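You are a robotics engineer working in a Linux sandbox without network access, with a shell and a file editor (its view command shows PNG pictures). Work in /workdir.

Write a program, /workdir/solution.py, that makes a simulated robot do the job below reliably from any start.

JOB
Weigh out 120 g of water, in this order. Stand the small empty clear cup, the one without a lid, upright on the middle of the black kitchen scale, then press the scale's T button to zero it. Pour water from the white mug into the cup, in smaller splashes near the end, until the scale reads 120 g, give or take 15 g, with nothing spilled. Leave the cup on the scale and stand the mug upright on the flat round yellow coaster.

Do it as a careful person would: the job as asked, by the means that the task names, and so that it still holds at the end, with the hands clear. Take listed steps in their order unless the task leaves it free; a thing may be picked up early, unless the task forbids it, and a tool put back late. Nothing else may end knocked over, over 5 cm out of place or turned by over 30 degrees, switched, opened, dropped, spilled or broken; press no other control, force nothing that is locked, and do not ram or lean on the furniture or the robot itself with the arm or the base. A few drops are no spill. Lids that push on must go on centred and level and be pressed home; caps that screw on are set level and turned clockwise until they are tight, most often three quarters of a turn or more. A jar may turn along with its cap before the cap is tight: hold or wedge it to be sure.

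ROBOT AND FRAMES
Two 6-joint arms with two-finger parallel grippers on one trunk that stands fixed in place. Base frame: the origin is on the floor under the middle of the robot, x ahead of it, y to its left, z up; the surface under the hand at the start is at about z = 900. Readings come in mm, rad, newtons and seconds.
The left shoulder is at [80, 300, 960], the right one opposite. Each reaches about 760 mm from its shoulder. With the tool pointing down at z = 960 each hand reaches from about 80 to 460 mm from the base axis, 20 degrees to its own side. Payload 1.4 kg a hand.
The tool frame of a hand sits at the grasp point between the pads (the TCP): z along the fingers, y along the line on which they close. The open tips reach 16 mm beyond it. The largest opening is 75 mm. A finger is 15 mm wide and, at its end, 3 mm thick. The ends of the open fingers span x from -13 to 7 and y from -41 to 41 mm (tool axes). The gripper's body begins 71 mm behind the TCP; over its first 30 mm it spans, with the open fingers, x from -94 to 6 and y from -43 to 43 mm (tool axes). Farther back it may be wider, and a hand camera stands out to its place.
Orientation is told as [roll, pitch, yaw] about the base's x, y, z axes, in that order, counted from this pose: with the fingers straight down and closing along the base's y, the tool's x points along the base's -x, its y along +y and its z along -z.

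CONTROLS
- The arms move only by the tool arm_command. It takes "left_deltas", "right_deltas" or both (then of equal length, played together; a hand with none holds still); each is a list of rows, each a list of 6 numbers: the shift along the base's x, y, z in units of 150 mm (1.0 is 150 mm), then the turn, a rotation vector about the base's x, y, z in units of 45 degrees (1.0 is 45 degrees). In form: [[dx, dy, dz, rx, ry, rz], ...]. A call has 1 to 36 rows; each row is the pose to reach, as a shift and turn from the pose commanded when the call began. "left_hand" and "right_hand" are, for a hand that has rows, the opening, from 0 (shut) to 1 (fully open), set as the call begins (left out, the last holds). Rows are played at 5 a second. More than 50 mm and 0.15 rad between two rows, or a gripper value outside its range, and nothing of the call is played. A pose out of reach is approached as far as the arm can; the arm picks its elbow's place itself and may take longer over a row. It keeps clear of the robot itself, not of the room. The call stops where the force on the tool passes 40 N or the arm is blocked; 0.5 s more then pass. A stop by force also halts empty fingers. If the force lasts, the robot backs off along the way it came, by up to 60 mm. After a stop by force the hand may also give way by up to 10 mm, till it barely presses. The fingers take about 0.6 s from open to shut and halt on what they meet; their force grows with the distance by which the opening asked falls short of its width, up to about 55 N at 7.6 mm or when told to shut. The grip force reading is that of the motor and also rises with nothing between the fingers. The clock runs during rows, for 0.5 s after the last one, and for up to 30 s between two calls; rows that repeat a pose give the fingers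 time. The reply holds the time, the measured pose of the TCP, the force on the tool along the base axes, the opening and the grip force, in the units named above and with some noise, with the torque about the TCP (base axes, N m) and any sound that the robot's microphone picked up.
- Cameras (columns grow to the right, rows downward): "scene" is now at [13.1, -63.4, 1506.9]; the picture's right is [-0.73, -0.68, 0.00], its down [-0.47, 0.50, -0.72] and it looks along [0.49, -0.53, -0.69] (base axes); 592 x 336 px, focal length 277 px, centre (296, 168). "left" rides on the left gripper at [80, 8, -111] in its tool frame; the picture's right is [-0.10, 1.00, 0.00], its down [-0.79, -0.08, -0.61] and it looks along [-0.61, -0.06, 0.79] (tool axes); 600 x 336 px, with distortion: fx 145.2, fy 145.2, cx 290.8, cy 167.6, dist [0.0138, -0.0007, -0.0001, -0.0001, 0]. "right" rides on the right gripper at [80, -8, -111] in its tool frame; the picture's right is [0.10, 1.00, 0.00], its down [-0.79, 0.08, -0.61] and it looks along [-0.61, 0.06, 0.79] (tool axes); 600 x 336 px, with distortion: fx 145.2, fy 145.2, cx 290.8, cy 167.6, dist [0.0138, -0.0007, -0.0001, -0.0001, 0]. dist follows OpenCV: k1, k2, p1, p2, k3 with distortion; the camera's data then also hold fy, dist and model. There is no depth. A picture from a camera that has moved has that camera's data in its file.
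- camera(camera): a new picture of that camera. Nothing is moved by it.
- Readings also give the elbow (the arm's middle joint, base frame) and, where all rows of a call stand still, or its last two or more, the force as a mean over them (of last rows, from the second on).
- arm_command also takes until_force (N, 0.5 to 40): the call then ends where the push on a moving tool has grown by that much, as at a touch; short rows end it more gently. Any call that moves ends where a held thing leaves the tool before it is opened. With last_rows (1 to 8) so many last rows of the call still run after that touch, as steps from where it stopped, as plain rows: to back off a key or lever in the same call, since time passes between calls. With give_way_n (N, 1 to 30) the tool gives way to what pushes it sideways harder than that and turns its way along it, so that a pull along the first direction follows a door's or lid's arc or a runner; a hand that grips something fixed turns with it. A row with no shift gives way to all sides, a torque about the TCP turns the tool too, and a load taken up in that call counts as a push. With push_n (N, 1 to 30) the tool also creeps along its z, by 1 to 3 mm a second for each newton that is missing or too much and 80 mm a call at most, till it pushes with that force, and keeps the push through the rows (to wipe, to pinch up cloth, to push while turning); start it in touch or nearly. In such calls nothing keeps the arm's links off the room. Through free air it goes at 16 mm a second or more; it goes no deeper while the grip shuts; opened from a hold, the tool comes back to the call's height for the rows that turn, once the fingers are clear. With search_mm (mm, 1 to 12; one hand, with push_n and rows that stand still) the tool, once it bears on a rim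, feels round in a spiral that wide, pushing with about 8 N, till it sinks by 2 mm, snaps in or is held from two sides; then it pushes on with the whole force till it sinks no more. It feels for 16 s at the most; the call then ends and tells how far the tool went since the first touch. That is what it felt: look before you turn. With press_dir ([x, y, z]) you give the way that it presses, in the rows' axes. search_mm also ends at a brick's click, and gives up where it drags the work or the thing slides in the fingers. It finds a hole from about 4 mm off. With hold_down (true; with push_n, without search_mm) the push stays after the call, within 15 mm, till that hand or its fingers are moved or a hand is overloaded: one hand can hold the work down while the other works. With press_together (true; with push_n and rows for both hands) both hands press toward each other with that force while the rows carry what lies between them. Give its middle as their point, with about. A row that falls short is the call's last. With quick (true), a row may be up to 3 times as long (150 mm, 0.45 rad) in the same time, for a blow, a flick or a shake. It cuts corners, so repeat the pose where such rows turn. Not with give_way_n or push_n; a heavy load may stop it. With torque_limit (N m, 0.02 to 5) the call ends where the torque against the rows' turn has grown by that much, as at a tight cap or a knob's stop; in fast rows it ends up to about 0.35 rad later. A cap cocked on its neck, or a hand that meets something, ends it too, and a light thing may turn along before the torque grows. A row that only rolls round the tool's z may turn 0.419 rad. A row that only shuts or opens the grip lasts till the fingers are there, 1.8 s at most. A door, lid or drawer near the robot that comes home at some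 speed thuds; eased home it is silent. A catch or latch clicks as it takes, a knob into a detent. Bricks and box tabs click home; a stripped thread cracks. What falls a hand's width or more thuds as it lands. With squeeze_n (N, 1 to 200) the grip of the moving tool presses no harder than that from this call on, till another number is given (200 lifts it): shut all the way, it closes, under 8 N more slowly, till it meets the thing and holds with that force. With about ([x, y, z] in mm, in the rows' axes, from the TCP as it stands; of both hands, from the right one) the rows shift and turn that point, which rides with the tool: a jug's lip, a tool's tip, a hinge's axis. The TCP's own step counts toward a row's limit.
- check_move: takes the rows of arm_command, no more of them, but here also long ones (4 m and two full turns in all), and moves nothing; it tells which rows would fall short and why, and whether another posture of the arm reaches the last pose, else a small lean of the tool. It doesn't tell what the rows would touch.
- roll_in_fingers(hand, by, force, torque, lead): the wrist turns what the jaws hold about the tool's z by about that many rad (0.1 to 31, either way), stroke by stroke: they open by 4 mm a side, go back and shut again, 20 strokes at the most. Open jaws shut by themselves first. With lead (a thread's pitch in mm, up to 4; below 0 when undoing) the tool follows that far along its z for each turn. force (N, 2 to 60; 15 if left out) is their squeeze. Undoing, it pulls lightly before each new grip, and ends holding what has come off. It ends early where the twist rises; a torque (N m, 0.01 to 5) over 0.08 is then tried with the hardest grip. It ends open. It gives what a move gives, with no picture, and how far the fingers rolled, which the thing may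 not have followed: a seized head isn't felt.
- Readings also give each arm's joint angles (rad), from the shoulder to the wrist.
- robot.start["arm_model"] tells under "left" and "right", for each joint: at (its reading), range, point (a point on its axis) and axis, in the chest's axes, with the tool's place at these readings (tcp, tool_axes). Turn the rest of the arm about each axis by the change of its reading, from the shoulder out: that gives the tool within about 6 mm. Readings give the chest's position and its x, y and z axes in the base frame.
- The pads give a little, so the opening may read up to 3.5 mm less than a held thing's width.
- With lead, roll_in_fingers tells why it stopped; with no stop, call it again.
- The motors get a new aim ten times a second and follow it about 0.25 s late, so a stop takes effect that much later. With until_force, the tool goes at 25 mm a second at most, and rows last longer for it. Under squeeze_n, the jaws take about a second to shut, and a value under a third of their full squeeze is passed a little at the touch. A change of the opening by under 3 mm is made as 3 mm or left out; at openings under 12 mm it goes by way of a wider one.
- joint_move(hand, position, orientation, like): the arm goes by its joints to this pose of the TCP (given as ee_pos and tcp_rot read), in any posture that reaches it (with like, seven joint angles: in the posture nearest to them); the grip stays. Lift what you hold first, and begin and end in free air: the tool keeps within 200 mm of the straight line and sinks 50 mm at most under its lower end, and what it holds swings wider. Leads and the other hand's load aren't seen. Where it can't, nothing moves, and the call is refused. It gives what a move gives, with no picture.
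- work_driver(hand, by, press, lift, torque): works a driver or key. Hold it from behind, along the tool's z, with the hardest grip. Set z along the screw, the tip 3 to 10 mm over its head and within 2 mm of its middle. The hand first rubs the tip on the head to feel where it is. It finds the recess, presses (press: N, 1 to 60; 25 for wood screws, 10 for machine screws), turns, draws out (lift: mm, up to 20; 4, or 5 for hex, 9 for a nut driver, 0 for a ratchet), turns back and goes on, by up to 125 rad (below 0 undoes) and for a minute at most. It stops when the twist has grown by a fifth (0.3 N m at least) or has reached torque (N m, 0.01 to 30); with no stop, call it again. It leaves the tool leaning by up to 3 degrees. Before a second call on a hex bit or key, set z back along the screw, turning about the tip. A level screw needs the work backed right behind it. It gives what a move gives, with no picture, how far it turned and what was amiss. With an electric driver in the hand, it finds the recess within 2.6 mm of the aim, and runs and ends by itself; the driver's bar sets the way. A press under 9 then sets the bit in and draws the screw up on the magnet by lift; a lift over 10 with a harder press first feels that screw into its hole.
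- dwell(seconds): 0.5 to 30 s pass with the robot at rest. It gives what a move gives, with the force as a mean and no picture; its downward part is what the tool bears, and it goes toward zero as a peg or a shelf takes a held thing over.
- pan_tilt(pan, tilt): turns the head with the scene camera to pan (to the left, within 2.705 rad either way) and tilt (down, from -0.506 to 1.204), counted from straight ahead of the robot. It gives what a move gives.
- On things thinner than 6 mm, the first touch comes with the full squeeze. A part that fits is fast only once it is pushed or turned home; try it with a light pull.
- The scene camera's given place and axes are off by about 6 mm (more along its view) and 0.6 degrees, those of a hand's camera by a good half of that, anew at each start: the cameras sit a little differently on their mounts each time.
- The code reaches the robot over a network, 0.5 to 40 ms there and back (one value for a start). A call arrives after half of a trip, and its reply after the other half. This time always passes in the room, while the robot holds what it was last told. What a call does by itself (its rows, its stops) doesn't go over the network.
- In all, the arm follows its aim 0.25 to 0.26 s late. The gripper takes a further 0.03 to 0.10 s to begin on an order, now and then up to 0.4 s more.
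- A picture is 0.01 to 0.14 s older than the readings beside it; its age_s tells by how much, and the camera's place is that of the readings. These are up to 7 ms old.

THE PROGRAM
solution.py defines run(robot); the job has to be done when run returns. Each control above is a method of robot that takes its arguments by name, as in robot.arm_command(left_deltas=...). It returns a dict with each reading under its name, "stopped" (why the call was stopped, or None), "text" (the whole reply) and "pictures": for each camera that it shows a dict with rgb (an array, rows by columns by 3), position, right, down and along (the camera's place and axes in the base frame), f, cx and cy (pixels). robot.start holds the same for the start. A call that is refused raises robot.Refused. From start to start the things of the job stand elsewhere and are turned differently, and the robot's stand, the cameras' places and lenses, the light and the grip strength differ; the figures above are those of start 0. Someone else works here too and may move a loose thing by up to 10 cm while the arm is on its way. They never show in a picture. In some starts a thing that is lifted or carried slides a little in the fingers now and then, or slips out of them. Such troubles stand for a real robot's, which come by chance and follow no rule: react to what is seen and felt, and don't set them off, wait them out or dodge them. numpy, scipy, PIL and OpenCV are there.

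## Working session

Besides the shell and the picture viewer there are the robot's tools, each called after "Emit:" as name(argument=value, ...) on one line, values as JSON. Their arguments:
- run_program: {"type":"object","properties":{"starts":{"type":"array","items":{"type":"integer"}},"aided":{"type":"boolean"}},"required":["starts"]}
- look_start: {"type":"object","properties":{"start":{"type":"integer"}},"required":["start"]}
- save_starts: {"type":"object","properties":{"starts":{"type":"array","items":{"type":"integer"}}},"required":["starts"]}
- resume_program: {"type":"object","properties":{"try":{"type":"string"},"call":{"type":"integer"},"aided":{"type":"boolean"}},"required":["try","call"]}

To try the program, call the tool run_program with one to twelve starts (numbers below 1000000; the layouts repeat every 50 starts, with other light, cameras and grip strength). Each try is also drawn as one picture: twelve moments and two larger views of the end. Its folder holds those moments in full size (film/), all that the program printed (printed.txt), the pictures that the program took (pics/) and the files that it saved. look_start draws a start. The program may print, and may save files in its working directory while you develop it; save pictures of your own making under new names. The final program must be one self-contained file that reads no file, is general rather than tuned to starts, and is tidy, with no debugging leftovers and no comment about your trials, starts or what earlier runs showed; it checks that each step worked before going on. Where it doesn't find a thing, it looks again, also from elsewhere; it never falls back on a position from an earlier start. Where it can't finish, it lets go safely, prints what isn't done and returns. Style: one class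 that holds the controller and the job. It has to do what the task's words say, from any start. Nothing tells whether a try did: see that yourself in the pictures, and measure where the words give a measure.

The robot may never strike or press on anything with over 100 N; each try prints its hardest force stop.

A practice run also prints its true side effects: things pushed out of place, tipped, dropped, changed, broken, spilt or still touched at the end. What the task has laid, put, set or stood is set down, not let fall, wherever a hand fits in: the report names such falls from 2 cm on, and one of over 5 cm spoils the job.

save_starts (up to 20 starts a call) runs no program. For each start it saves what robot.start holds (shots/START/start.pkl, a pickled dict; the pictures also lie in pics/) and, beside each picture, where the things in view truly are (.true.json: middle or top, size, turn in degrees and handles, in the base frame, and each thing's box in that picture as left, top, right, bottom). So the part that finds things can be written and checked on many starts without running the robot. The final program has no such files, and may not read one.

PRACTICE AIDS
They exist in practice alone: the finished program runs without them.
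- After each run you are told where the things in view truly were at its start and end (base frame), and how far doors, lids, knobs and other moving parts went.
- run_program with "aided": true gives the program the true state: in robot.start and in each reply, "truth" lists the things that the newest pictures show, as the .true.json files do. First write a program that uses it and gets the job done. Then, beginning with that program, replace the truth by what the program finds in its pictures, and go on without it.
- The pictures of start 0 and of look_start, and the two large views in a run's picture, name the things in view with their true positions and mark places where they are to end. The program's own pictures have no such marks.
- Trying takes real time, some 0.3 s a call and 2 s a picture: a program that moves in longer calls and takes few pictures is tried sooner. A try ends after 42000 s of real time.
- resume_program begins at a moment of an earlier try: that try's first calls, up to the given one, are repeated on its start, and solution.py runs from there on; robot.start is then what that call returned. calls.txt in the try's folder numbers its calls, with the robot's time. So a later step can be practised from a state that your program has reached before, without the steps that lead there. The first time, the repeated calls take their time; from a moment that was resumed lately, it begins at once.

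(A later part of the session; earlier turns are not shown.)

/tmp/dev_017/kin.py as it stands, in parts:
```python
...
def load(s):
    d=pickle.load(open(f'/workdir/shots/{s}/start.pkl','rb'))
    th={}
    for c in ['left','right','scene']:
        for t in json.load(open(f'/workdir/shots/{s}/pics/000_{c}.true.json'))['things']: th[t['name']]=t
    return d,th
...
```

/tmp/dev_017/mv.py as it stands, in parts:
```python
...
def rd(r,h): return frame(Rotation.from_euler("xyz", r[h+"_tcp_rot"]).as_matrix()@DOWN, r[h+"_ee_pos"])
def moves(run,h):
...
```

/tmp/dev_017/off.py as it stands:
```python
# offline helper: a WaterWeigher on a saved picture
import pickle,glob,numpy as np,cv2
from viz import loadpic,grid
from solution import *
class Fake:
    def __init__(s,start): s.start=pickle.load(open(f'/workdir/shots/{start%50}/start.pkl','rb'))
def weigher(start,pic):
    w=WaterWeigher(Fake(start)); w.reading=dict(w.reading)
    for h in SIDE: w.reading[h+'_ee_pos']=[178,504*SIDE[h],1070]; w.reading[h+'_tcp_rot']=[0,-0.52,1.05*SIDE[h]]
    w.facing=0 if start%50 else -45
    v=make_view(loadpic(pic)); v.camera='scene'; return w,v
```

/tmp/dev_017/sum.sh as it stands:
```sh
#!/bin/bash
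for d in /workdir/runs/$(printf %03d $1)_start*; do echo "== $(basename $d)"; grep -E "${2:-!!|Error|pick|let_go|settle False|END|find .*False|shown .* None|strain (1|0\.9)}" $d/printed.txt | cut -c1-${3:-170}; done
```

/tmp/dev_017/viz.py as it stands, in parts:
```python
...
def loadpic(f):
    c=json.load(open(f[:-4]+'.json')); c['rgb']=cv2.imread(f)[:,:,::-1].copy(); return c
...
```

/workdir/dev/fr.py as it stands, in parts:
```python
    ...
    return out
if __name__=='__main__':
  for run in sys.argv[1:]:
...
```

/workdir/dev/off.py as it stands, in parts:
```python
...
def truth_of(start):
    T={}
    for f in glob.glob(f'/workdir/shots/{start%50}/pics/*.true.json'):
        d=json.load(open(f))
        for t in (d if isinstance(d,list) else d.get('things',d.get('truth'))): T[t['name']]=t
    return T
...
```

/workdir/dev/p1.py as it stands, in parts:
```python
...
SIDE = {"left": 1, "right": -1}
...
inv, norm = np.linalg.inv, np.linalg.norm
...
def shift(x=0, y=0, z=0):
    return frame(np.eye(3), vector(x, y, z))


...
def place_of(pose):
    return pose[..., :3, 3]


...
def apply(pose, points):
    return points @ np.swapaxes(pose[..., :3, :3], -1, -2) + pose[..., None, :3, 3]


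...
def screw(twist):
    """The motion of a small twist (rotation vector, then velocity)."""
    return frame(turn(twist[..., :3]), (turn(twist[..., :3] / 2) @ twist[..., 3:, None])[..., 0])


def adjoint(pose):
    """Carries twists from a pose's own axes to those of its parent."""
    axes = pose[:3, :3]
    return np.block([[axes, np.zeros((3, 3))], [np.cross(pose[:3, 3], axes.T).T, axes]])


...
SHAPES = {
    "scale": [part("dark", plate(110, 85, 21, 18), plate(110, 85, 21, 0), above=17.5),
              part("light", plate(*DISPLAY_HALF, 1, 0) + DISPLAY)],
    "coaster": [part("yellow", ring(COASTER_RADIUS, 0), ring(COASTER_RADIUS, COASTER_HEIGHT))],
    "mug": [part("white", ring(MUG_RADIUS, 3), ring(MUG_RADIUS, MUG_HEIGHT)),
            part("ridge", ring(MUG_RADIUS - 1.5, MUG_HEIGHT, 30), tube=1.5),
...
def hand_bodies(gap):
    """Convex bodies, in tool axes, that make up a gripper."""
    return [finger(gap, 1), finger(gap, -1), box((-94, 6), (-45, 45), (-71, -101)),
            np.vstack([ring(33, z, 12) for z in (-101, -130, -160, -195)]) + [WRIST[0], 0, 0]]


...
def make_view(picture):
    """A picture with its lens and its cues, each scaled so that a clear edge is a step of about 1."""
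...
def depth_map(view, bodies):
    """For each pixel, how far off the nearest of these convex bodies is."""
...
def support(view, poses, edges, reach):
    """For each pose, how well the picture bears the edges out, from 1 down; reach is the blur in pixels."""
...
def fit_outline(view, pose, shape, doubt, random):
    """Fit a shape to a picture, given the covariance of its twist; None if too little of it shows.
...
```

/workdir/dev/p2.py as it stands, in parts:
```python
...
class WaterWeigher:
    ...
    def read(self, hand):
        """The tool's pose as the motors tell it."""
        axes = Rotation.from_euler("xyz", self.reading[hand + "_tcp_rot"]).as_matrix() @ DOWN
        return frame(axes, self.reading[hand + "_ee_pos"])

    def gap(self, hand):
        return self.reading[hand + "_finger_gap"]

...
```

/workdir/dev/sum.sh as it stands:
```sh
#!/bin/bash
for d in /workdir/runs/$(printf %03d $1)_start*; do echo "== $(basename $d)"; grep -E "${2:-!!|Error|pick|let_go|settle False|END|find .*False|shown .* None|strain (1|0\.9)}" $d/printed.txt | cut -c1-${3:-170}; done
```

```bash
cd /workdir && cat dev/mv.py; cat > dev/mv2.py <<'E'
import pickle,sys,numpy as np
np.set_printoptions(precision=1,suppress=True,linewidth=220)
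M=pickle.load(open(f'/workdir/runs/{sys.argv[1]}/moves.pkl','rb')); h=sys.argv[2]; a,b=map(int,sys.argv[3:5]); prev=M[0]
for n,kw,r,held in M[1:]:
    if a<=n<=b and h+'_deltas' in kw:
        d=np.array(kw[h+'_deltas'])
        print(n,len(d),'cmd',d[-1,:3]*150,d[-1,3:]*45,'got',np.subtract(r[h+'_ee_pos'],prev[h+'_ee_pos']),'z',r[h+'_ee_pos'][2],'dq',(1000*np.subtract(r[h+'_joint angles'],prev[h+'_joint angles'])).round().astype(int),'F',r[h+'_ft_force'],r[h+'_moment'])
    prev=r
E
./py dev/mv2.py 021_start136 right 159 187;  echo; ./py dev/mv2.py 021_start136 right 326 345; echo;  ./py dev/mv2.py 021_start128 right 205 221
```

```text
from dv import *
def rd(r,h): return frame(Rotation.from_euler("xyz", r[h+"_tcp_rot"]).as_matrix()@DOWN, r[h+"_ee_pos"])
def moves(run,h):
    M=pickle.load(open(glob.glob(f'/workdir/runs/{run}/moves.pkl')[0],'rb')); cmd=rd(M[0],h); prev=cmd; out=[]
    for n,kw,rep,held in M[1:]:
        if h+'_deltas' not in kw: continue
        rows=np.array(kw[h+'_deltas']); P=frame(turn(rows[:,3:]*np.pi/4)@cmd[:3,:3],cmd[:3,3]+rows[:,:3]*150)
        P=np.concatenate([cmd[None],P]); cmd=P[-1]; r=rd(rep,h)
        out.append(SimpleNamespace(n=n,P=P,q=posture(h,P).angles,r=r,a=posture(h,r).angles,a0=posture(h,prev).angles,held={k:v[1] for k,v in held.items() if v[0]==h},rep=rep)); prev=r
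        if rep['stopped']: cmd=r
    return out
160 4 cmd [11.4  3.  20.1] [ 1.9 -4.6 -1.4] got [1.7 0.  1.1] z 958.9 dq [  0   2   0   0 -11   6   0] F [-2.4, -1.3, -1.3] [0.04, 0.2, -0.01]
161 7 cmd [ 0.2 -1.2 49.4] [ 0.6 -1.4 -0.6] got [-0.5 -0.5 37.7] z 996.6 dq [   0  -40    0 -124  172    1    0] F [0.1, -1.4, -4.7] [0.07, 0.21, 0.07]
166 29 cmd [194.6 181.2  16.8] [-0.7 -9.2 57.1] got [199.5 173.5  22.6] z 1019.2 dq [-186  728    0 -779 -343 -951 -668] F [-5.3, -2.8, -0.2] [-0.07, 0.04, -0.13]
167 4 cmd [ -9.    6.4 -26.5] [-0.8  3.6  1.4] got [ 0.2  0.8 -1.2] z 1018.0 dq [-2  2  0  4 -8 -9  2] F [-1.9, -2.2, 3.0] [-0.25, 0.19, -0.12]
168 4 cmd [ 8.6 -4.9 22.1] [ 0.1 -1.  -0.2] got [ 1.9 -0.4  2.2] z 1020.2 dq [ -9  17   0 -52  57 -21  -2] F [-7.3, -5.3, -1.1] [-0.09, 0.0, -0.13]
169 27 cmd [-196.1 -180.1  -34.6] [  1.9   2.5 -55.9] got [-185.5 -160.2   -9.2] z 1011.0 dq [ 215 -798    0  961  -54 1009  595] F [3.4, 1.5, 0.9] [0.09, -0.12, 0.11]
170 6 cmd [-11.1 -12.4 -32.5] [-7.7  5.  -1.1] got [-1.9 -5.4 -6.2] z 1004.8 dq [ 24  27   0  14 -21  87 -10] F [-1.0, 1.7, 6.7] [0.07, -0.3, 0.11]
171 5 cmd [ -6.7  -7.4 -16.8] [-2.7  3.9  1.2] got [ -6.8  -8.  -22.1] z 982.7 dq [-10  19   0  26  37 -20 -27] F [-0.9, 2.2, 5.3] [0.14, -0.08, 0.02]
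172 3 cmd [-3.4  0.5  6.1] [ 1.4 -0.2  0.5] got [-3.8 -2.3  0.1] z 982.8 dq [ -4 -19   0   2  31 -16   2] F [1.9, 2.9, 3.5] [0.11, -0.15, 0.04]
177 3 cmd [ 4.4  0.4 -3.7] [ 0.8 -1.4 -1. ] got [ 0.3 -0.2 -0.5] z 982.3 dq [  0  -2   0   9 -19   5   0] F [-0.2, 4.2, 7.6] [-0.06, 0.09, 0.02]
178 3 cmd [ 2.   0.5 -1.9] [ 0.6 -0.5 -0.5] got [ 1.3 -0.8  0. ] z 982.3 dq [  0   5   0   5 -16  11   5] F [-1.8, 1.8, 7.1] [-0.05, 0.15, 0.06]
179 3 cmd [ 1.1  2.4 -1.5] [ 0.7 -0.1  0.5] got [ 1.7  0.4 -0.7] z 981.6 dq [ -3   4   0   4 -17   1  -1] F [-3.1, 1.1, 9.3] [-0.09, 0.16, 0.02]
180 5 cmd [  0.3   0.2 -10.2] [-0.  0.  0.] got [ 5.1  0.4 -1.7] z 979.9 dq [ -4  15   0  24 -80  12  -6] F [-2.4, 3.4, 9.4] [-0.16, 0.06, -0.04]
181 4 cmd [ -6.8   1.9 -10.9] [-1.2  2.5  1.2] got [-0.2  1.5 -0.5] z 979.4 dq [ 9  6  0  0 -7  9 -1] F [-2.5, 0.3, 12.7] [-0.18, 0.03, 0.0]
182 3 cmd [-2.9 -2.3 -5.6] [-0.2  1.5  0.4] got [ 0.2 -0.3 -0.3] z 979.1 dq [-2  0  0  2 -2 -2 -6] F [-2.8, 1.3, 10.6] [-0.21, -0.13, -0.11]
183 4 cmd [10.9  2.  19.2] [ 0.1 -0.5  0.1] got [ 3.3 -0.6  2.3] z 981.4 dq [-24   6   0 -47  75 -45   0] F [-4.6, -1.1, 6.2] [0.19, -0.19, -0.03]
184 4 cmd [ -9.2  -2.7 -21.5] [-2.5  4.5  1.5] got [ 2.2  1.  -0.7] z 980.7 dq [ 0 14  0 -9 -2  2 -3] F [-4.2, 0.2, 13.2] [0.13, -0.01, 0.01]
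185 5 cmd [0. 0. 0.] [0. 0. 0.] got [-27.7 -10.4 -56. ] z 924.7 dq [ -2  60   0  44 129 -75  -4] F [0.1, 0.4, 0.7] [0.05, -0.1, -0.09]
186 8 cmd [-52.9  14.1  30.4] [ 0.3 -0.9  0.2] got [-56.2  10.7  22.7] z 947.4 dq [ 183 -147    0  -18  330   98  199] F [1.0, -1.1, -3.1] [-0.01, 0.02, 0.05]
187 4 cmd [-27.7   2.8  32. ] [-0.6  1.3  0.9] got [-28.2   1.7  31.2] z 978.6 dq [ 98 -71   0 -99 278  31 117] F [1.6, -0.8, -1.2] [0.04, 0.03, 0.06]

327 4 cmd [ 9.3  0.4 18. ] [ 0.9 -4.3 -1.5] got [1.8 0.2 2. ] z 960.4 dq [ -2  -2   0   0 -10   5   0] F [-0.7, -0.4, -4.1] [0.0, 0.29, 0.11]
328 7 cmd [ 0.8 -2.1 46.6] [ 0.3 -1.1 -0. ] got [ 1.9 -1.1 37.4] z 997.8 dq [  -5  -33    0 -113  139    0  -16] F [0.6, -0.5, -6.1] [0.12, 0.14, -0.02]
333 35 cmd [178.1 168.6  17.7] [  1.4 -16.1  67.2] got [173.8 162.7   2.5] z 1000.3 dq [ -230   524     0  -423  -717 -1159  -836] F [-5.8, -1.5, -3.4] [-0.1, 0.08, -0.07]
338 20 cmd [-29.4  24.3  59. ] [-26.8 -31.1  -3.2] got [-19.9  27.3  42.4] z 1042.7 dq [ 183  -79    0   88 -122  314 -634] F [4.8, 3.2, -2.2] [-0.17, 0.29, 0.0]
339 3 cmd [-1.5 -1.6  3.1] [ 0.3 -0.8 -0.6] got [-1.  -0.6  3.3] z 1046.0 dq [  5  -7   0   7 -11  14  -5] F [5.6, 4.6, -2.7] [-0.13, 0.29, 0.02]
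344 4 cmd [-10.6   9.3  -4.9] [ 0.2 -0.9  0.4] got [-11.6   9.4  -5.9] z 1040.1 dq [ 32  -5   0  47 -57  27  -3] F [4.6, 3.2, -2.7] [-0.12, 0.33, 0.04]
345 8 cmd [ 0.2 -0.3  0.3] [-6.2 -4.9 -1. ] got [ 0.5 -1.5  5.7] z 1045.8 dq [  14   -2    0   17  -39   34 -138] F [4.4, 2.9, -2.6] [-0.14, 0.29, 0.01]

206 11 cmd [ 29.2 -88.7 -13.6] [  0.    4.1 -19.7] got [ 29.2 -85.5 -15.9] z 1006.2 dq [-92  -2   0  16  37 231  66] F [-2.1, -0.2, -2.3] [-0.09, 0.07, 0.03]
211 4 cmd [  5.6  -0.6 -16.9] [-1.6  1.1 -0.5] got [  2.9  -2.9 -12.9] z 993.3 dq [  0  27   0  -7   7  17 -10] F [-5.3, -1.5, -3.0] [-0.02, 0.13, -0.03]
212 3 cmd [ 1.6  2.4 -2.1] [ 0.  -0.3  0.2] got [ 1.7  1.8 -2.4] z 990.9 dq [  2  10   0 -11   0   0   0] F [-5.6, -1.3, -2.9] [0.0, 0.15, 0.01]
213 3 cmd [-1.3 -1.3 -6. ] [-0.2  0.4  0.1] got [1.2 0.  1.1] z 992.0 dq [  0   2   0   4 -14   0   0] F [-0.3, -0.6, -0.6] [-0.04, 0.19, 0.01]
214 3 cmd [-3.  -1.  -8.5] [-0.5  1.6  0.3] got [-0.9 -1.1 -4.2] z 987.8 dq [-2  3  0  3  5 -5 -7] F [1.3, 0.3, -0.5] [-0.01, 0.17, -0.08]
215 5 cmd [ 1.5  0.4 -6.9] [ 0.2 -0.8  0. ] got [ 2.3  0.6 -2.2] z 985.6 dq [  0   9   0  11 -40   0   2] F [0.3, 0.0, 0.8] [-0.02, 0.2, -0.02]
216 3 cmd [ -4.    1.  -10.7] [-0.   2.  -0.4] got [-0.8  1.5 -0.6] z 985.0 dq [ 2  0  0  6 -9  3  3] F [0.3, -0.7, 1.6] [-0.06, 0.1, 0.05]
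217 3 cmd [-1.  -2.4 -5.9] [-0.3  1.  -0.2] got [ 0.5 -1.3 -0.7] z 984.3 dq [-2  0  0  4 -5 -1  4] F [0.3, -0.1, 1.2] [0.0, 0.07, -0.02]
218 3 cmd [-2.   0.6 -5.4] [-0.7  1.   0.1] got [-0.4  0.6 -0.1] z 984.2 dq [2 0 0 0 0 1 0] F [1.1, 0.2, 2.1] [0.03, 0.05, 0.02]
219 4 cmd [ 7.1  4.8 27.5] [ 0.4 -1.2  0.1] got [0.3 1.5 5.4] z 989.6 dq [  3   0   0 -61 106   7  -2] F [-1.9, -0.6, 0.2] [0.02, 0.17, 0.03]
220 4 cmd [ -8.6  -2.6 -33.3] [-1.7  5.5 -0. ] got [ 0.3 -1.3 -1.3] z 988.3 dq [-2  4  0 -5  9 -1  0] F [-6.7, -0.7, 1.3] [0.08, -0.13, -0.01]
221 5 cmd [0. 0. 0.] [0. 0. 0.] got [0.  0.4 0.9] z 989.2 dq [ 0 -2  0 -2  0  0  0] F [-0.2, 0.7, 0.1] [0.02, 0.01, 0.02]
```

```bash
cd /workdir && cat dev/ov.py; ls runs/021_start136 | grep -E '^o(16|17|22|23|24|25)' | tr '\n' ' '; ./py dev/ov.py 2 0.6 021_start136:163,165,174,176,241,243
```

```text
import sys,glob,cv2,numpy as np
from viz import grid
# ov.py COLS SCALE RUN_START:n,n,n ...
cols=int(sys.argv[1]); sc=float(sys.argv[2]); ims=[]
for a in sys.argv[3:]:
    r,ns=a.split(':'); r,s=r.split('_')
    for n in ns.split(','):
        f=glob.glob(f'/workdir/runs/{int(r):03d}_start{s}/o{int(n):03d}_*')[0]; im=cv2.imread(f)
        im=cv2.resize(im[170:470,400:850],(840,560),interpolation=cv2.INTER_CUBIC) if 'scene' in f else im[112:,180:1020]
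        im=cv2.resize(im,None,fx=sc,fy=sc,interpolation=cv2.INTER_AREA); cv2.putText(im,s+':'+n,(3,16),0,0.6,(255,0,255),2); ims.append(im)
cv2.imwrite('/tmp/m.png',grid(ims,cols))
o162_right.jpg o163_right.jpg o164_scene.jpg o165_left.jpg o173_right.jpg o174_right.jpg o175_scene.jpg o176_left.jpg o220_right.jpg o221_right.jpg o222_scene.jpg o223_left.jpg o233_right.jpg o234_right.jpg o235_scene.jpg o236_left.jpg o240_right.jpg o241_right.jpg o242_scene.jpg o243_left.jpg o248_right.jpg o249_right.jpg o250_scene.jpg o251_left.jpg Traceback (most recent call last):
  File "/workdir/dev/ov.py", line 8, in <module>
    f=glob.glob(f'/workdir/runs/{int(r):03d}_start{s}/o{int(n):03d}_*')[0]; im=cv2.imread(f)
      ~~~~~~~~~~~~~~~~~~~~~~~~~~~~~~~~~~~~~~~~~~~~~~~~~~~~~~~~~~~~~~~~~^^^
IndexError: list index out of range
```

View /tmp/m.png

```text
The path /tmp/m.png does not exist. Please provide a valid path.
```

```bash
cd /workdir && ./py dev/ov.py 3 0.6 21_136:163,164,165,174,175,176,241,242,243
```

```text
(no output)
```

View /tmp/m.png

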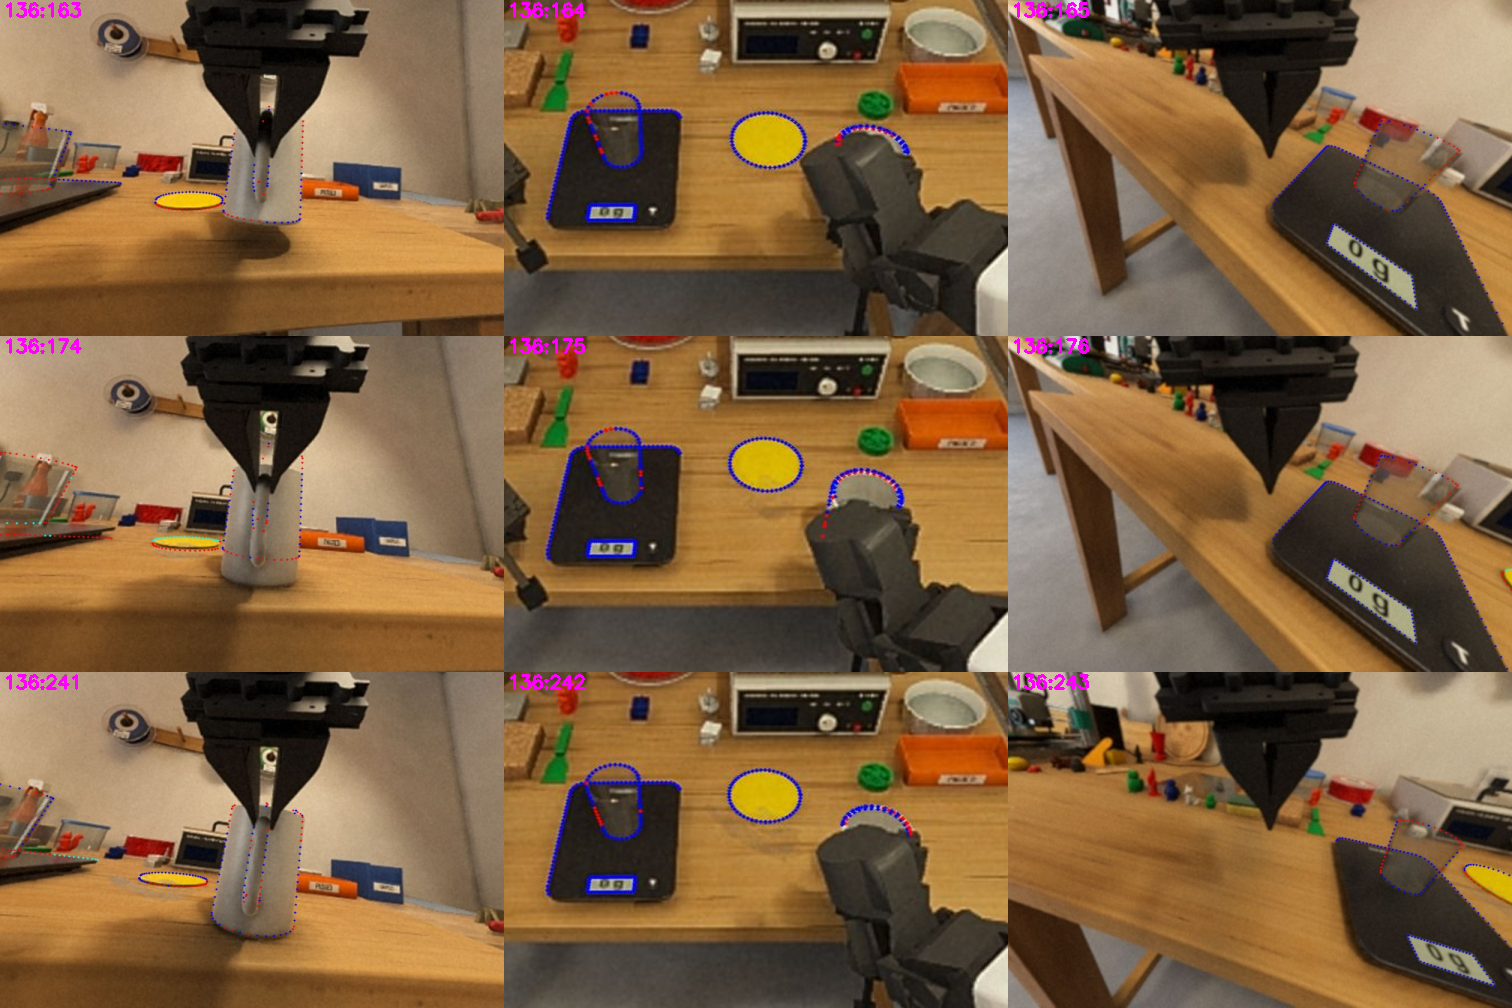

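```bash
cd /workdir && cat > dev/slide.py <<'E'
from dv import *
import re,sys
for d in sorted(sum([glob.glob(f'/workdir/runs/{int(r):03d}_start*') for r in sys.argv[1:]],[])):
    try: M=pickle.load(open(d+'/moves.pkl','rb'))
    except Exception: continue
    t=open(d+'/printed.txt').read(); w=re.findall(r'in_mug (\d+)',t)
    eps=[]; cur=None
    for n,kw,r,held in M[1:]:
        if 'mug' in held and held['mug'][0]+'_deltas' in kw:
            h,P=held['mug']
            if cur is None: cur=[]; eps.append(cur)
            G=inv(P); cur.append((n,G[0,3],G[2,3],np.degrees(np.arctan2(G[0,2],-G[2,2])),r[h+'_finger_force'],r[h+'_finger_gap'],bool(r['stopped'] and 'left the' in r['stopped'])))
        elif 'mug' not in held: cur=None
    out=''
    for e in eps:
        if e[0][5]<8: continue
        e=np.array(e); out+=' | F%.0f'%e[0,4]+''.join(' (%.0f %.0f %.0f)'%tuple(e[i,1:4]) for i in (0,min(2,len(e)-1),len(e)//2,-1))+(' OUT' if e[:,6].any() else '')
    print(d.split('/')[-1].replace('start',''),w[:1],out)
E
./py dev/slide.py 18 20 21
```

```text
018_0 ['259']  | F55 (-74 63 60) (-73 61 58) (-73 60 58) (-74 61 58)
018_10 ['247']  | F57 (-75 63 60) (-73 65 64) (-72 64 65) (-72 64 64)
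018_2 ['259']  | F55 (-74 64 61) (-74 62 61) (-73 58 64) (-73 63 65)
018_25 ['256']  | F60 (-73 61 59) (-72 63 58) (-75 62 58) (-74 63 59)
018_29 ['256']  | F55 (-74 64 60) (-75 63 59) (-76 64 62) (-74 64 62)
018_34 ['254']  | F56 (-74 63 61) (-72 66 67) (-72 67 70) (-73 66 70)
018_37 ['256']  | F51 (-74 61 61) (-75 61 60) (-76 58 59) (-74 60 59)
018_42 []  | F59 (-71 73 70) (-71 73 70) (-71 73 70) (-71 73 70) OUT
018_5 ['254']  | F56 (-73 63 60) (-73 63 60) (-73 63 60) (-73 63 60) OUT | F56 (-74 64 60) (-70 62 59) (-70 60 62) (-71 58 64)
018_7 ['254']  | F60 (-72 65 60) (-71 64 60) (-71 66 59) (-71 68 60)
020_108 ['256']  | F58 (-71 62 60) (-71 64 59) (-71 63 59) (-72 65 59)
020_112 ['256']  | F55 (-74 63 60) (-72 66 67) (-73 66 69) (-74 65 70)
020_114 ['261']  | F58 (-72 65 60) (-58 69 59) (-59 70 58) (-59 72 56)
020_115 [] 
020_118 ['256']  | F50 (-73 61 60) (-74 63 75) (-71 62 75) (-71 63 75)
020_119 ['259']  | F58 (-73 64 60) (-72 63 58) (-71 63 58) (-72 64 58)
020_120 [] 
020_121 ['254']  | F58 (-73 62 60) (-74 64 69) (-72 59 71) (-73 64 71)
020_123 [] 
020_126 ['256']  | F51 (-72 63 60) (-71 63 60) (-69 62 58) (-69 65 57)
020_133 ['261']  | F55 (-72 63 61) (-72 63 61) (-72 63 61) (-72 63 61) OUT | F55 (-72 64 60) (-67 65 61) (-65 66 60) (-66 67 59)
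020_143 [] 
021_115 ['254']  | F56 (-74 65 60) (-72 65 59) (-72 66 59) (-71 67 59)
021_120 ['259']  | F57 (-74 62 60) (-71 63 60) (-70 66 59) (-70 66 60)
021_123 ['256']  | F54 (-73 62 59) (-73 68 69) (-72 60 83) (-71 61 84)
021_128 ['247']  | F53 (-73 64 60) (-72 67 66) (-75 63 76) (-72 65 75)
021_135 ['256']  | F50 (-74 64 60) (-72 64 59) (-73 64 59) (-71 68 63)
021_136 ['256']  | F51 (-74 63 59) (-74 63 59) (-74 63 59) (-74 63 59) OUT | F52 (-74 63 60) (-71 66 67) (-71 68 67) (-71 68 67) | F52 (-74 62 60) (-71 66 67) (-67 91 70) (-63 100 71) | F52 (-74 63 60) (-74 63 60) (-74 63 60) (-74 63 60) OUT | F52 (-72 62 59) (-71 65 74) (-71 64 78) (-70 65 79)
021_138 ['256']  | F60 (-72 63 60) (-72 63 60) (-72 63 60) (-72 63 60) OUT | F60 (-73 62 59) (-71 64 78) (-74 61 80) (-72 60 80)
021_143 ['259']  | F57 (-74 62 60) (-73 63 60) (-71 65 59) (-71 66 59)
021_144 ['256']  | F58 (-74 63 61) (-74 64 60) (-74 64 60) (-73 65 59)
021_148 ['256']  | F51 (-72 64 60) (-71 65 60) (-72 63 60) (-71 64 60)
```

```bash
cd /workdir; cat > dev/rel.py <<'E'
from mv import *
import sys
np.set_printoptions(precision=0,suppress=True,linewidth=220)
for d in sorted(sum([glob.glob(f'/workdir/runs/{int(r):03d}_start*') for r in sys.argv[1:]],[])):
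    run=d.split('/')[-1]; out=''
    for h in SIDE:
        ms=moves(run,h)
        for a,b in zip(ms,ms[1:]):
            g0,g1=a.rep[h+'_finger_gap'],b.rep[h+'_finger_gap']
            off=(place_of(a.P[-1])-place_of(a.r)).round().astype(int)
            if a.held and g1>g0+4: out+=' |%s rel off%s jump%s'%('cup' if g0>40 else 'rim' if g0<8 else 'hnd',off[[0,2]],(place_of(b.r)-place_of(a.r)).round().astype(int)[[0,2]])
        out+=' end%s'%(place_of(ms[-1].P[-1])-place_of(ms[-1].r)).round().astype(int)
    print(run.replace('start',''),out)
E
./py dev/rel.py 21; ./py - <<'E'
from off import *
print(truth_of(1)['plastic mug'])
E
dev/sum.sh 21 'let_go' 100 | awk '/^==/{printf "\n%s ",$2;next}{printf "| %s %s %s ",$4,$8,$9}'
```

```text
021_115  |cup rel off[ 1 24] jump[ 1 -1] end[-1 -1 32] |hnd rel off[-2  4] jump[0 0] end[-2  1 18]
021_120  |cup rel off[ 1 11] jump[ 1 -1] end[-1 -3 15] |rim rel off[ 3 23] jump[2 8] |hnd rel off[-1  6] jump[0 0] end[-2  1 19]
021_123  |cup rel off[ 1 11] jump[0 0] end[-2 -2 19] |rim rel off[ 6 20] jump[1 2] |hnd rel off[-4 -3] jump[0 0] end[-1 -1  2]
021_128  |cup rel off[ 1 19] jump[ 0 -2] end[-1 -2 25] |rim rel off[ 3 32] jump[0 0] |hnd rel off[-3  8] jump[0 1] end[-1  1 30]
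021_135  |cup rel off[ 1 10] jump[0 0] end[-1 -1 19] |rim rel off[ 1 19] jump[-1  2] |hnd rel off[0 6] jump[0 0] end[-1  2 18]
021_136  |cup rel off[ 1 14] jump[1 0] end[-2 -1 22] |rim rel off[ 0 18] jump[0 2] |rim rel off[ 0 24] jump[0 0] |hnd rel off[-30 -60] jump[-28 -56] |hnd rel off[-1 -8] jump[-1 -4] |rim rel off[2 9] jump[0 0] |hnd rel off[ -4 -15] jump[-1 -1] end[0 1 3]
021_138  |cup rel off[ 0 22] jump[0 0] end[-3 -1 25] |rim rel off[ 3 23] jump[1 4] |rim rel off[ 3 24] jump[0 0] |hnd rel off[ -3 -15] jump[-1 -2] end[0 0 4]
021_143  |cup rel off[ 0 35] jump[0 0] end[-1 -4 27] |hnd rel off[-1 33] jump[0 0] end[ 1  1 31]
021_144  |cup rel off[ 2 24] jump[0 0] end[-1 -2 28] |hnd rel off[-2 10] jump[0 0] end[-2  2 21]
021_148  |cup rel off[-2  8] jump[-1 -1] end[-1 -1 17] |rim rel off[ 0 22] jump[0 2] |hnd rel off[-1 11] jump[ 0 -1] end[ 0  0 22]
{'name': 'plastic mug', 'centre': [446.0, -132.0, 955.0], 'size': [121.0, 82.0, 110.0], 'yaw': 41.0, 'tilt': 0, 'foot_top_z': [900.0, 1010.0], 'handles': [[487.0, -97.0, 963.0]], 'box': [-26, 246, 79, 343]}

021_start115 | cup 1, [918.0, | mug 3, [903.0, 
021_start120 | cup 1, [918.0, | mug 0, [900.0, | mug 2, [903.0, 
021_start123 | cup 2, [918.0, | mug 0, [900.0, | mug 2, [904.0, 
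021_start128 | cup 1, [919.0, | mug 1, [900.0, | mug 7, [902.0, 
021_start135 | cup 2, [918.0, | mug 2, [899.0, | mug 4, [903.0, 
021_start136 | cup 3, [919.0, | mug 1, [899.0, | mug 0, [900.0, | mug 0, [900.0, | mug 10, [898.0, | mug 0, [900.0, | mug 1, [903.0, 
021_start138 | cup 1, [918.0, | mug 2, [899.0, | mug 0, [900.0, | mug 0, [904.0, 
021_start143 | cup 2, [918.0, | mug 2, [904.0, 
021_start144 | cup 2, [919.0, | mug 1, [904.0, 
021_start148 | cup 1, [918.0, | mug 1, [900.0, | mug 1, [904.0, 
```

```bash
cd /workdir && ls runs/021_start136/pics | sed -n '150,158p' | tr '\n' ' '; cat dev/dv.py | head -30; cat runs/021_start136/pics/$(ls runs/021_start136/pics | grep right.json | sed -n 30p) | head -c 700; sed -n 172,176p runs/021_start136/calls.txt | cut -c1-150; nproc
```

```text
178_left.png 181_right.json 181_right.png 182_right.json 182_right.png 183_scene.json 183_scene.png 184_left.json 184_left.png import time,pickle,sys,glob
from viz import load,grid,loadpic
from p1 import *
np.set_printoptions(precision=1,suppress=True,linewidth=200)
TN=dict(scale='kitchen scale',coaster='round coaster',mug='plastic mug',cup='rinsing cup')
def true_pose(t,n):
    t=t[TN[n]]; yaw={'scale':t['yaw']+90,'mug':t['yaw']+180}.get(n,0)
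    return upright([*t['centre'][:2],t['foot_top_z'][0]],yaw)@shift(19.5*(n=='mug'))
def overlay(v,img,pose,edges,hits=None,size=300,flip=False,label=''):
    uv=project(v,apply(pose,np.vstack([e.points for e in edges])))
    c=(uv.min(0)+uv.max(0))/2; w=max(np.ptp(uv,axis=0).max()*0.65,20); k=size/2/w*(-1 if flip else 1)
    M=np.array([[k,0,size/2-k*c[0]],[0,k,size/2-k*c[1]]])
    if img.ndim==2:
        im=cv2.warpAffine(img,M,(size,size),flags=cv2.INTER_CUBIC); im=np.uint8(np.clip(128+(im-np.median(im))*22,0,255)); im=np.dstack([im]*3)
    else: im=cv2.warpAffine(np.ascontiguousarray(img[:,:,::-1]),M,(size,size),flags=cv2.INTER_CUBIC)
    for i,p in enumerate(uv@M[:,:2].T+M[:,2]):
        cv2.circle(im,tuple(np.int32(p*16)),20,(255,0,0) if hits is None or hits[i] else (0,0,255),-1,cv2.LINE_AA,4)
    cv2.putText(im,label,(3,14),0,0.45,(0,0,0),3); cv2.putText(im,label,(3,14),0,0.45,(255,255,255),1)
    return im
{"position": [262.8, -162.8, 961.9], "right": [0.1763, 0.9593, -0.2209], "down": [-0.204, 0.2551, 0.9452], "along": [0.963, -0.1215, 0.2407], "f": 145.2, "cx": 290.8, "cy": 167.6, "fy": 145.2, "dist": [0.0138, -0.0007, -0.0001, -0.0001, 0], "model": "radial", "age_s": 0.04}172 227.7 s arm_command
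173 227.8 s camera
174 227.8 s camera
175 227.9 s camera
176 227.9 s camera
2
```

```bash
cd /workdir && cat > dev/held.py <<'E'
from mv import *
import re,json,os
def cases(run):
    d='/workdir/runs/'+run; M=pickle.load(open(d+'/moves.pkl','rb'))
    calls=[int(l.split()[0]) for l in open(d+'/calls.txt') if l.rstrip().endswith('camera')]
    pics=[p for p in sorted(glob.glob(d+'/pics/*.png')) if '/000_' not in p]; assert len(pics)==len(calls)
    pic=dict(zip(calls,pics)); t=open(d+'/printed.txt').read()
    mount=shift(*map(float,re.findall(r'\|R f\d+\[([^\]]+)\]',t)[-1].split()))
    G=None
    for i,(n,kw,r,held) in enumerate(M[1:],1):
        if 'mug' not in held or r['right_finger_gap']<8: G=None; continue
        if G is None: G=held['mug'][1]
        if 'right' in pic.get(n+1,'') and 'right' in pic.get(n+2,''):
            v=make_view(loadpic(pic[n+1])); v.pose=v.told@mount; T=rd(r,'right'); v.depth=depth_map(v,[apply(T,b) for b in hand_bodies(10)])
            v.file=pic[n+1]
            yield n+1,v,T,G,(re.findall(r'^ *%d .*mug(\[.*?\] tilt \S+)'%(n+4),t,re.M)+[''])[0],M[i+1][3].get('mug',(0,G))[1]
def gr(P): G=inv(P); return '(%d %d %d)'%(G[0,3],G[2,3],np.degrees(np.arctan2(G[0,2],-G[2,2])))
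if __name__=='__main__':
  rnd=np.random.default_rng(0)
  for run in sys.argv[1:]:
    for k,(n,v,T,G,e,after) in enumerate(cases(run)):
        if '136' not in run and k not in(0,1,3,5): continue
        out='%s %d was %s %s'%(run[-3:],n,gr(after),e.replace('  ',' ')); c=adjoint(inv(G))
        for dev in ([.06,.07,.05,3.5,2.5,3.5],[.06,.25,.05,14,2.5,9]):
            f=fit_outline(v,T@G,SHAPES['mug'],c*np.square(dev)@c.T,rnd)
            out+=' | %s %d %d s%d'%(gr(G@screw(f.twist)),100*f.met,100*support(v,T@G@screw(f.twist),f.edges,1),f.surprise) if f else ' | -'
        print(out)
E
./py dev/held.py 021_start{136,128,123,138,144} 020_start114
```

```text
136 162 was (-71 66 67) [ 0 -4 0] tilt 7.5/13 | (-71 67 67) 58 39 s4 | (-70 67 67) 60 42 s0
136 173 was (-71 68 67) [-7 -1 11] tilt 1.7/0 | (-73 64 61) 20 12 s0 | (-71 87 67) 76 32 s3
136 220 was (-71 65 67) [-3 -4 1] tilt 7.1/13 | (-72 66 67) 65 42 s5 | (-72 65 68) 69 42 s0
136 233 was (-66 91 69) [-4 -2 1] tilt 3.9/0 | (-73 63 61) 21 19 s0 | (-64 94 66) 65 33 s6
136 240 was (-65 94 67) [-2 -1 1] tilt 0.6/1 | (-73 62 61) 19 12 s1 | (-67 92 71) 65 29 s6
136 248 was (-62 99 71) [-2 -2 0] tilt 3.9/8 | (-74 61 59) 2 0 s0 | (-74 91 82) 41 24 s8
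136 329 was (-71 64 74) [ 0 -3 0] tilt 13.4/15 | (-71 69 68) 42 34 s8 | (-66 70 69) 55 38 s1
136 334 was (-71 64 77) [-1 0 1] tilt 4.6/8 | (-72 62 60) 25 12 s0 | (-69 70 74) 67 14 s1
136 340 was (-71 64 77) [-1 0 2] tilt 39.2/39 | (-72 62 61) 41 16 s0 | (-67 65 76) 79 38 s1
136 383 was (-70 64 78) [-1 1 5] tilt 6.0/8 | (-72 66 64) 50 22 s3 | (-71 71 69) 75 43 s1
128 151 was (-72 67 65) [-2 -2 0] tilt 5.0/10 | (-71 67 65) 82 50 s3 | (-70 69 65) 86 53 s0
128 156 was (-72 66 72) [ 0 -2 1] tilt 7.2/11 | (-72 69 67) 66 33 s6 | (-73 66 72) 86 38 s0
128 207 was (-72 64 75) [0 0 9] tilt 1.6/4 | (-71 69 68) 81 49 s7 | (-71 66 73) 100 51 s0
123 124 was (-72 67 68) [ 0 -2 -1] tilt 9.0/14 | (-71 69 67) 72 45 s7 | (-70 69 67) 73 45 s0
123 129 was (-72 67 73) [ 1 -2 2] tilt 5.7/14 | (-73 62 60) 30 18 s0 | (-70 67 74) 77 39 s1
123 188 was (-70 61 84) [ 2 -2 3] tilt 9.8/13 | (-73 63 60) 25 11 s1 | (-67 67 80) 80 50 s6
138 175 was (-70 64 78) [ 0 -3 1] tilt 18.5/21 | (-71 69 68) 42 38 s10 | (-68 66 75) 75 54 s1
138 180 was (-73 62 78) [ 1 -3 0] tilt 2.5/6 | (-73 62 61) 33 7 s0 | (-70 66 74) 81 24 s1
138 230 was (-72 60 80) [1 0 2] tilt 5.9/8 | (-72 62 60) 44 11 s0 | (-68 64 75) 91 49 s1
144 97 was (-74 63 59) [ 2 -2 -1] tilt 1.0/0 | (-73 63 59) 72 37 s0 | (-72 65 57) 76 36 s0
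144 102 was (-74 63 60) [ 1 -1 2] tilt 0.9/1 | (-73 63 60) 88 37 s0 | (-71 64 58) 88 38 s0
144 153 was (-73 65 59) [ 2 -2 0] tilt 0.8/1 | (-73 64 60) 95 50 s0 | (-71 65 58) 93 53 s0
114 85 was (-57 68 59) [-9 -6 -2] tilt 1.5/0 | (-70 67 63) 52 43 s1 | (-56 69 58) 88 52 s2
114 92 was (-59 68 58) [ 0 -4 1] tilt 1.1/2 | (-71 67 61) 37 26 s1 | (-56 68 57) 77 38 s2
114 151 was (-58 72 55) [ 1 -3 -2] tilt 1.5/4 | (-69 68 64) 61 37 s3 | (-54 71 54) 100 60 s2
```

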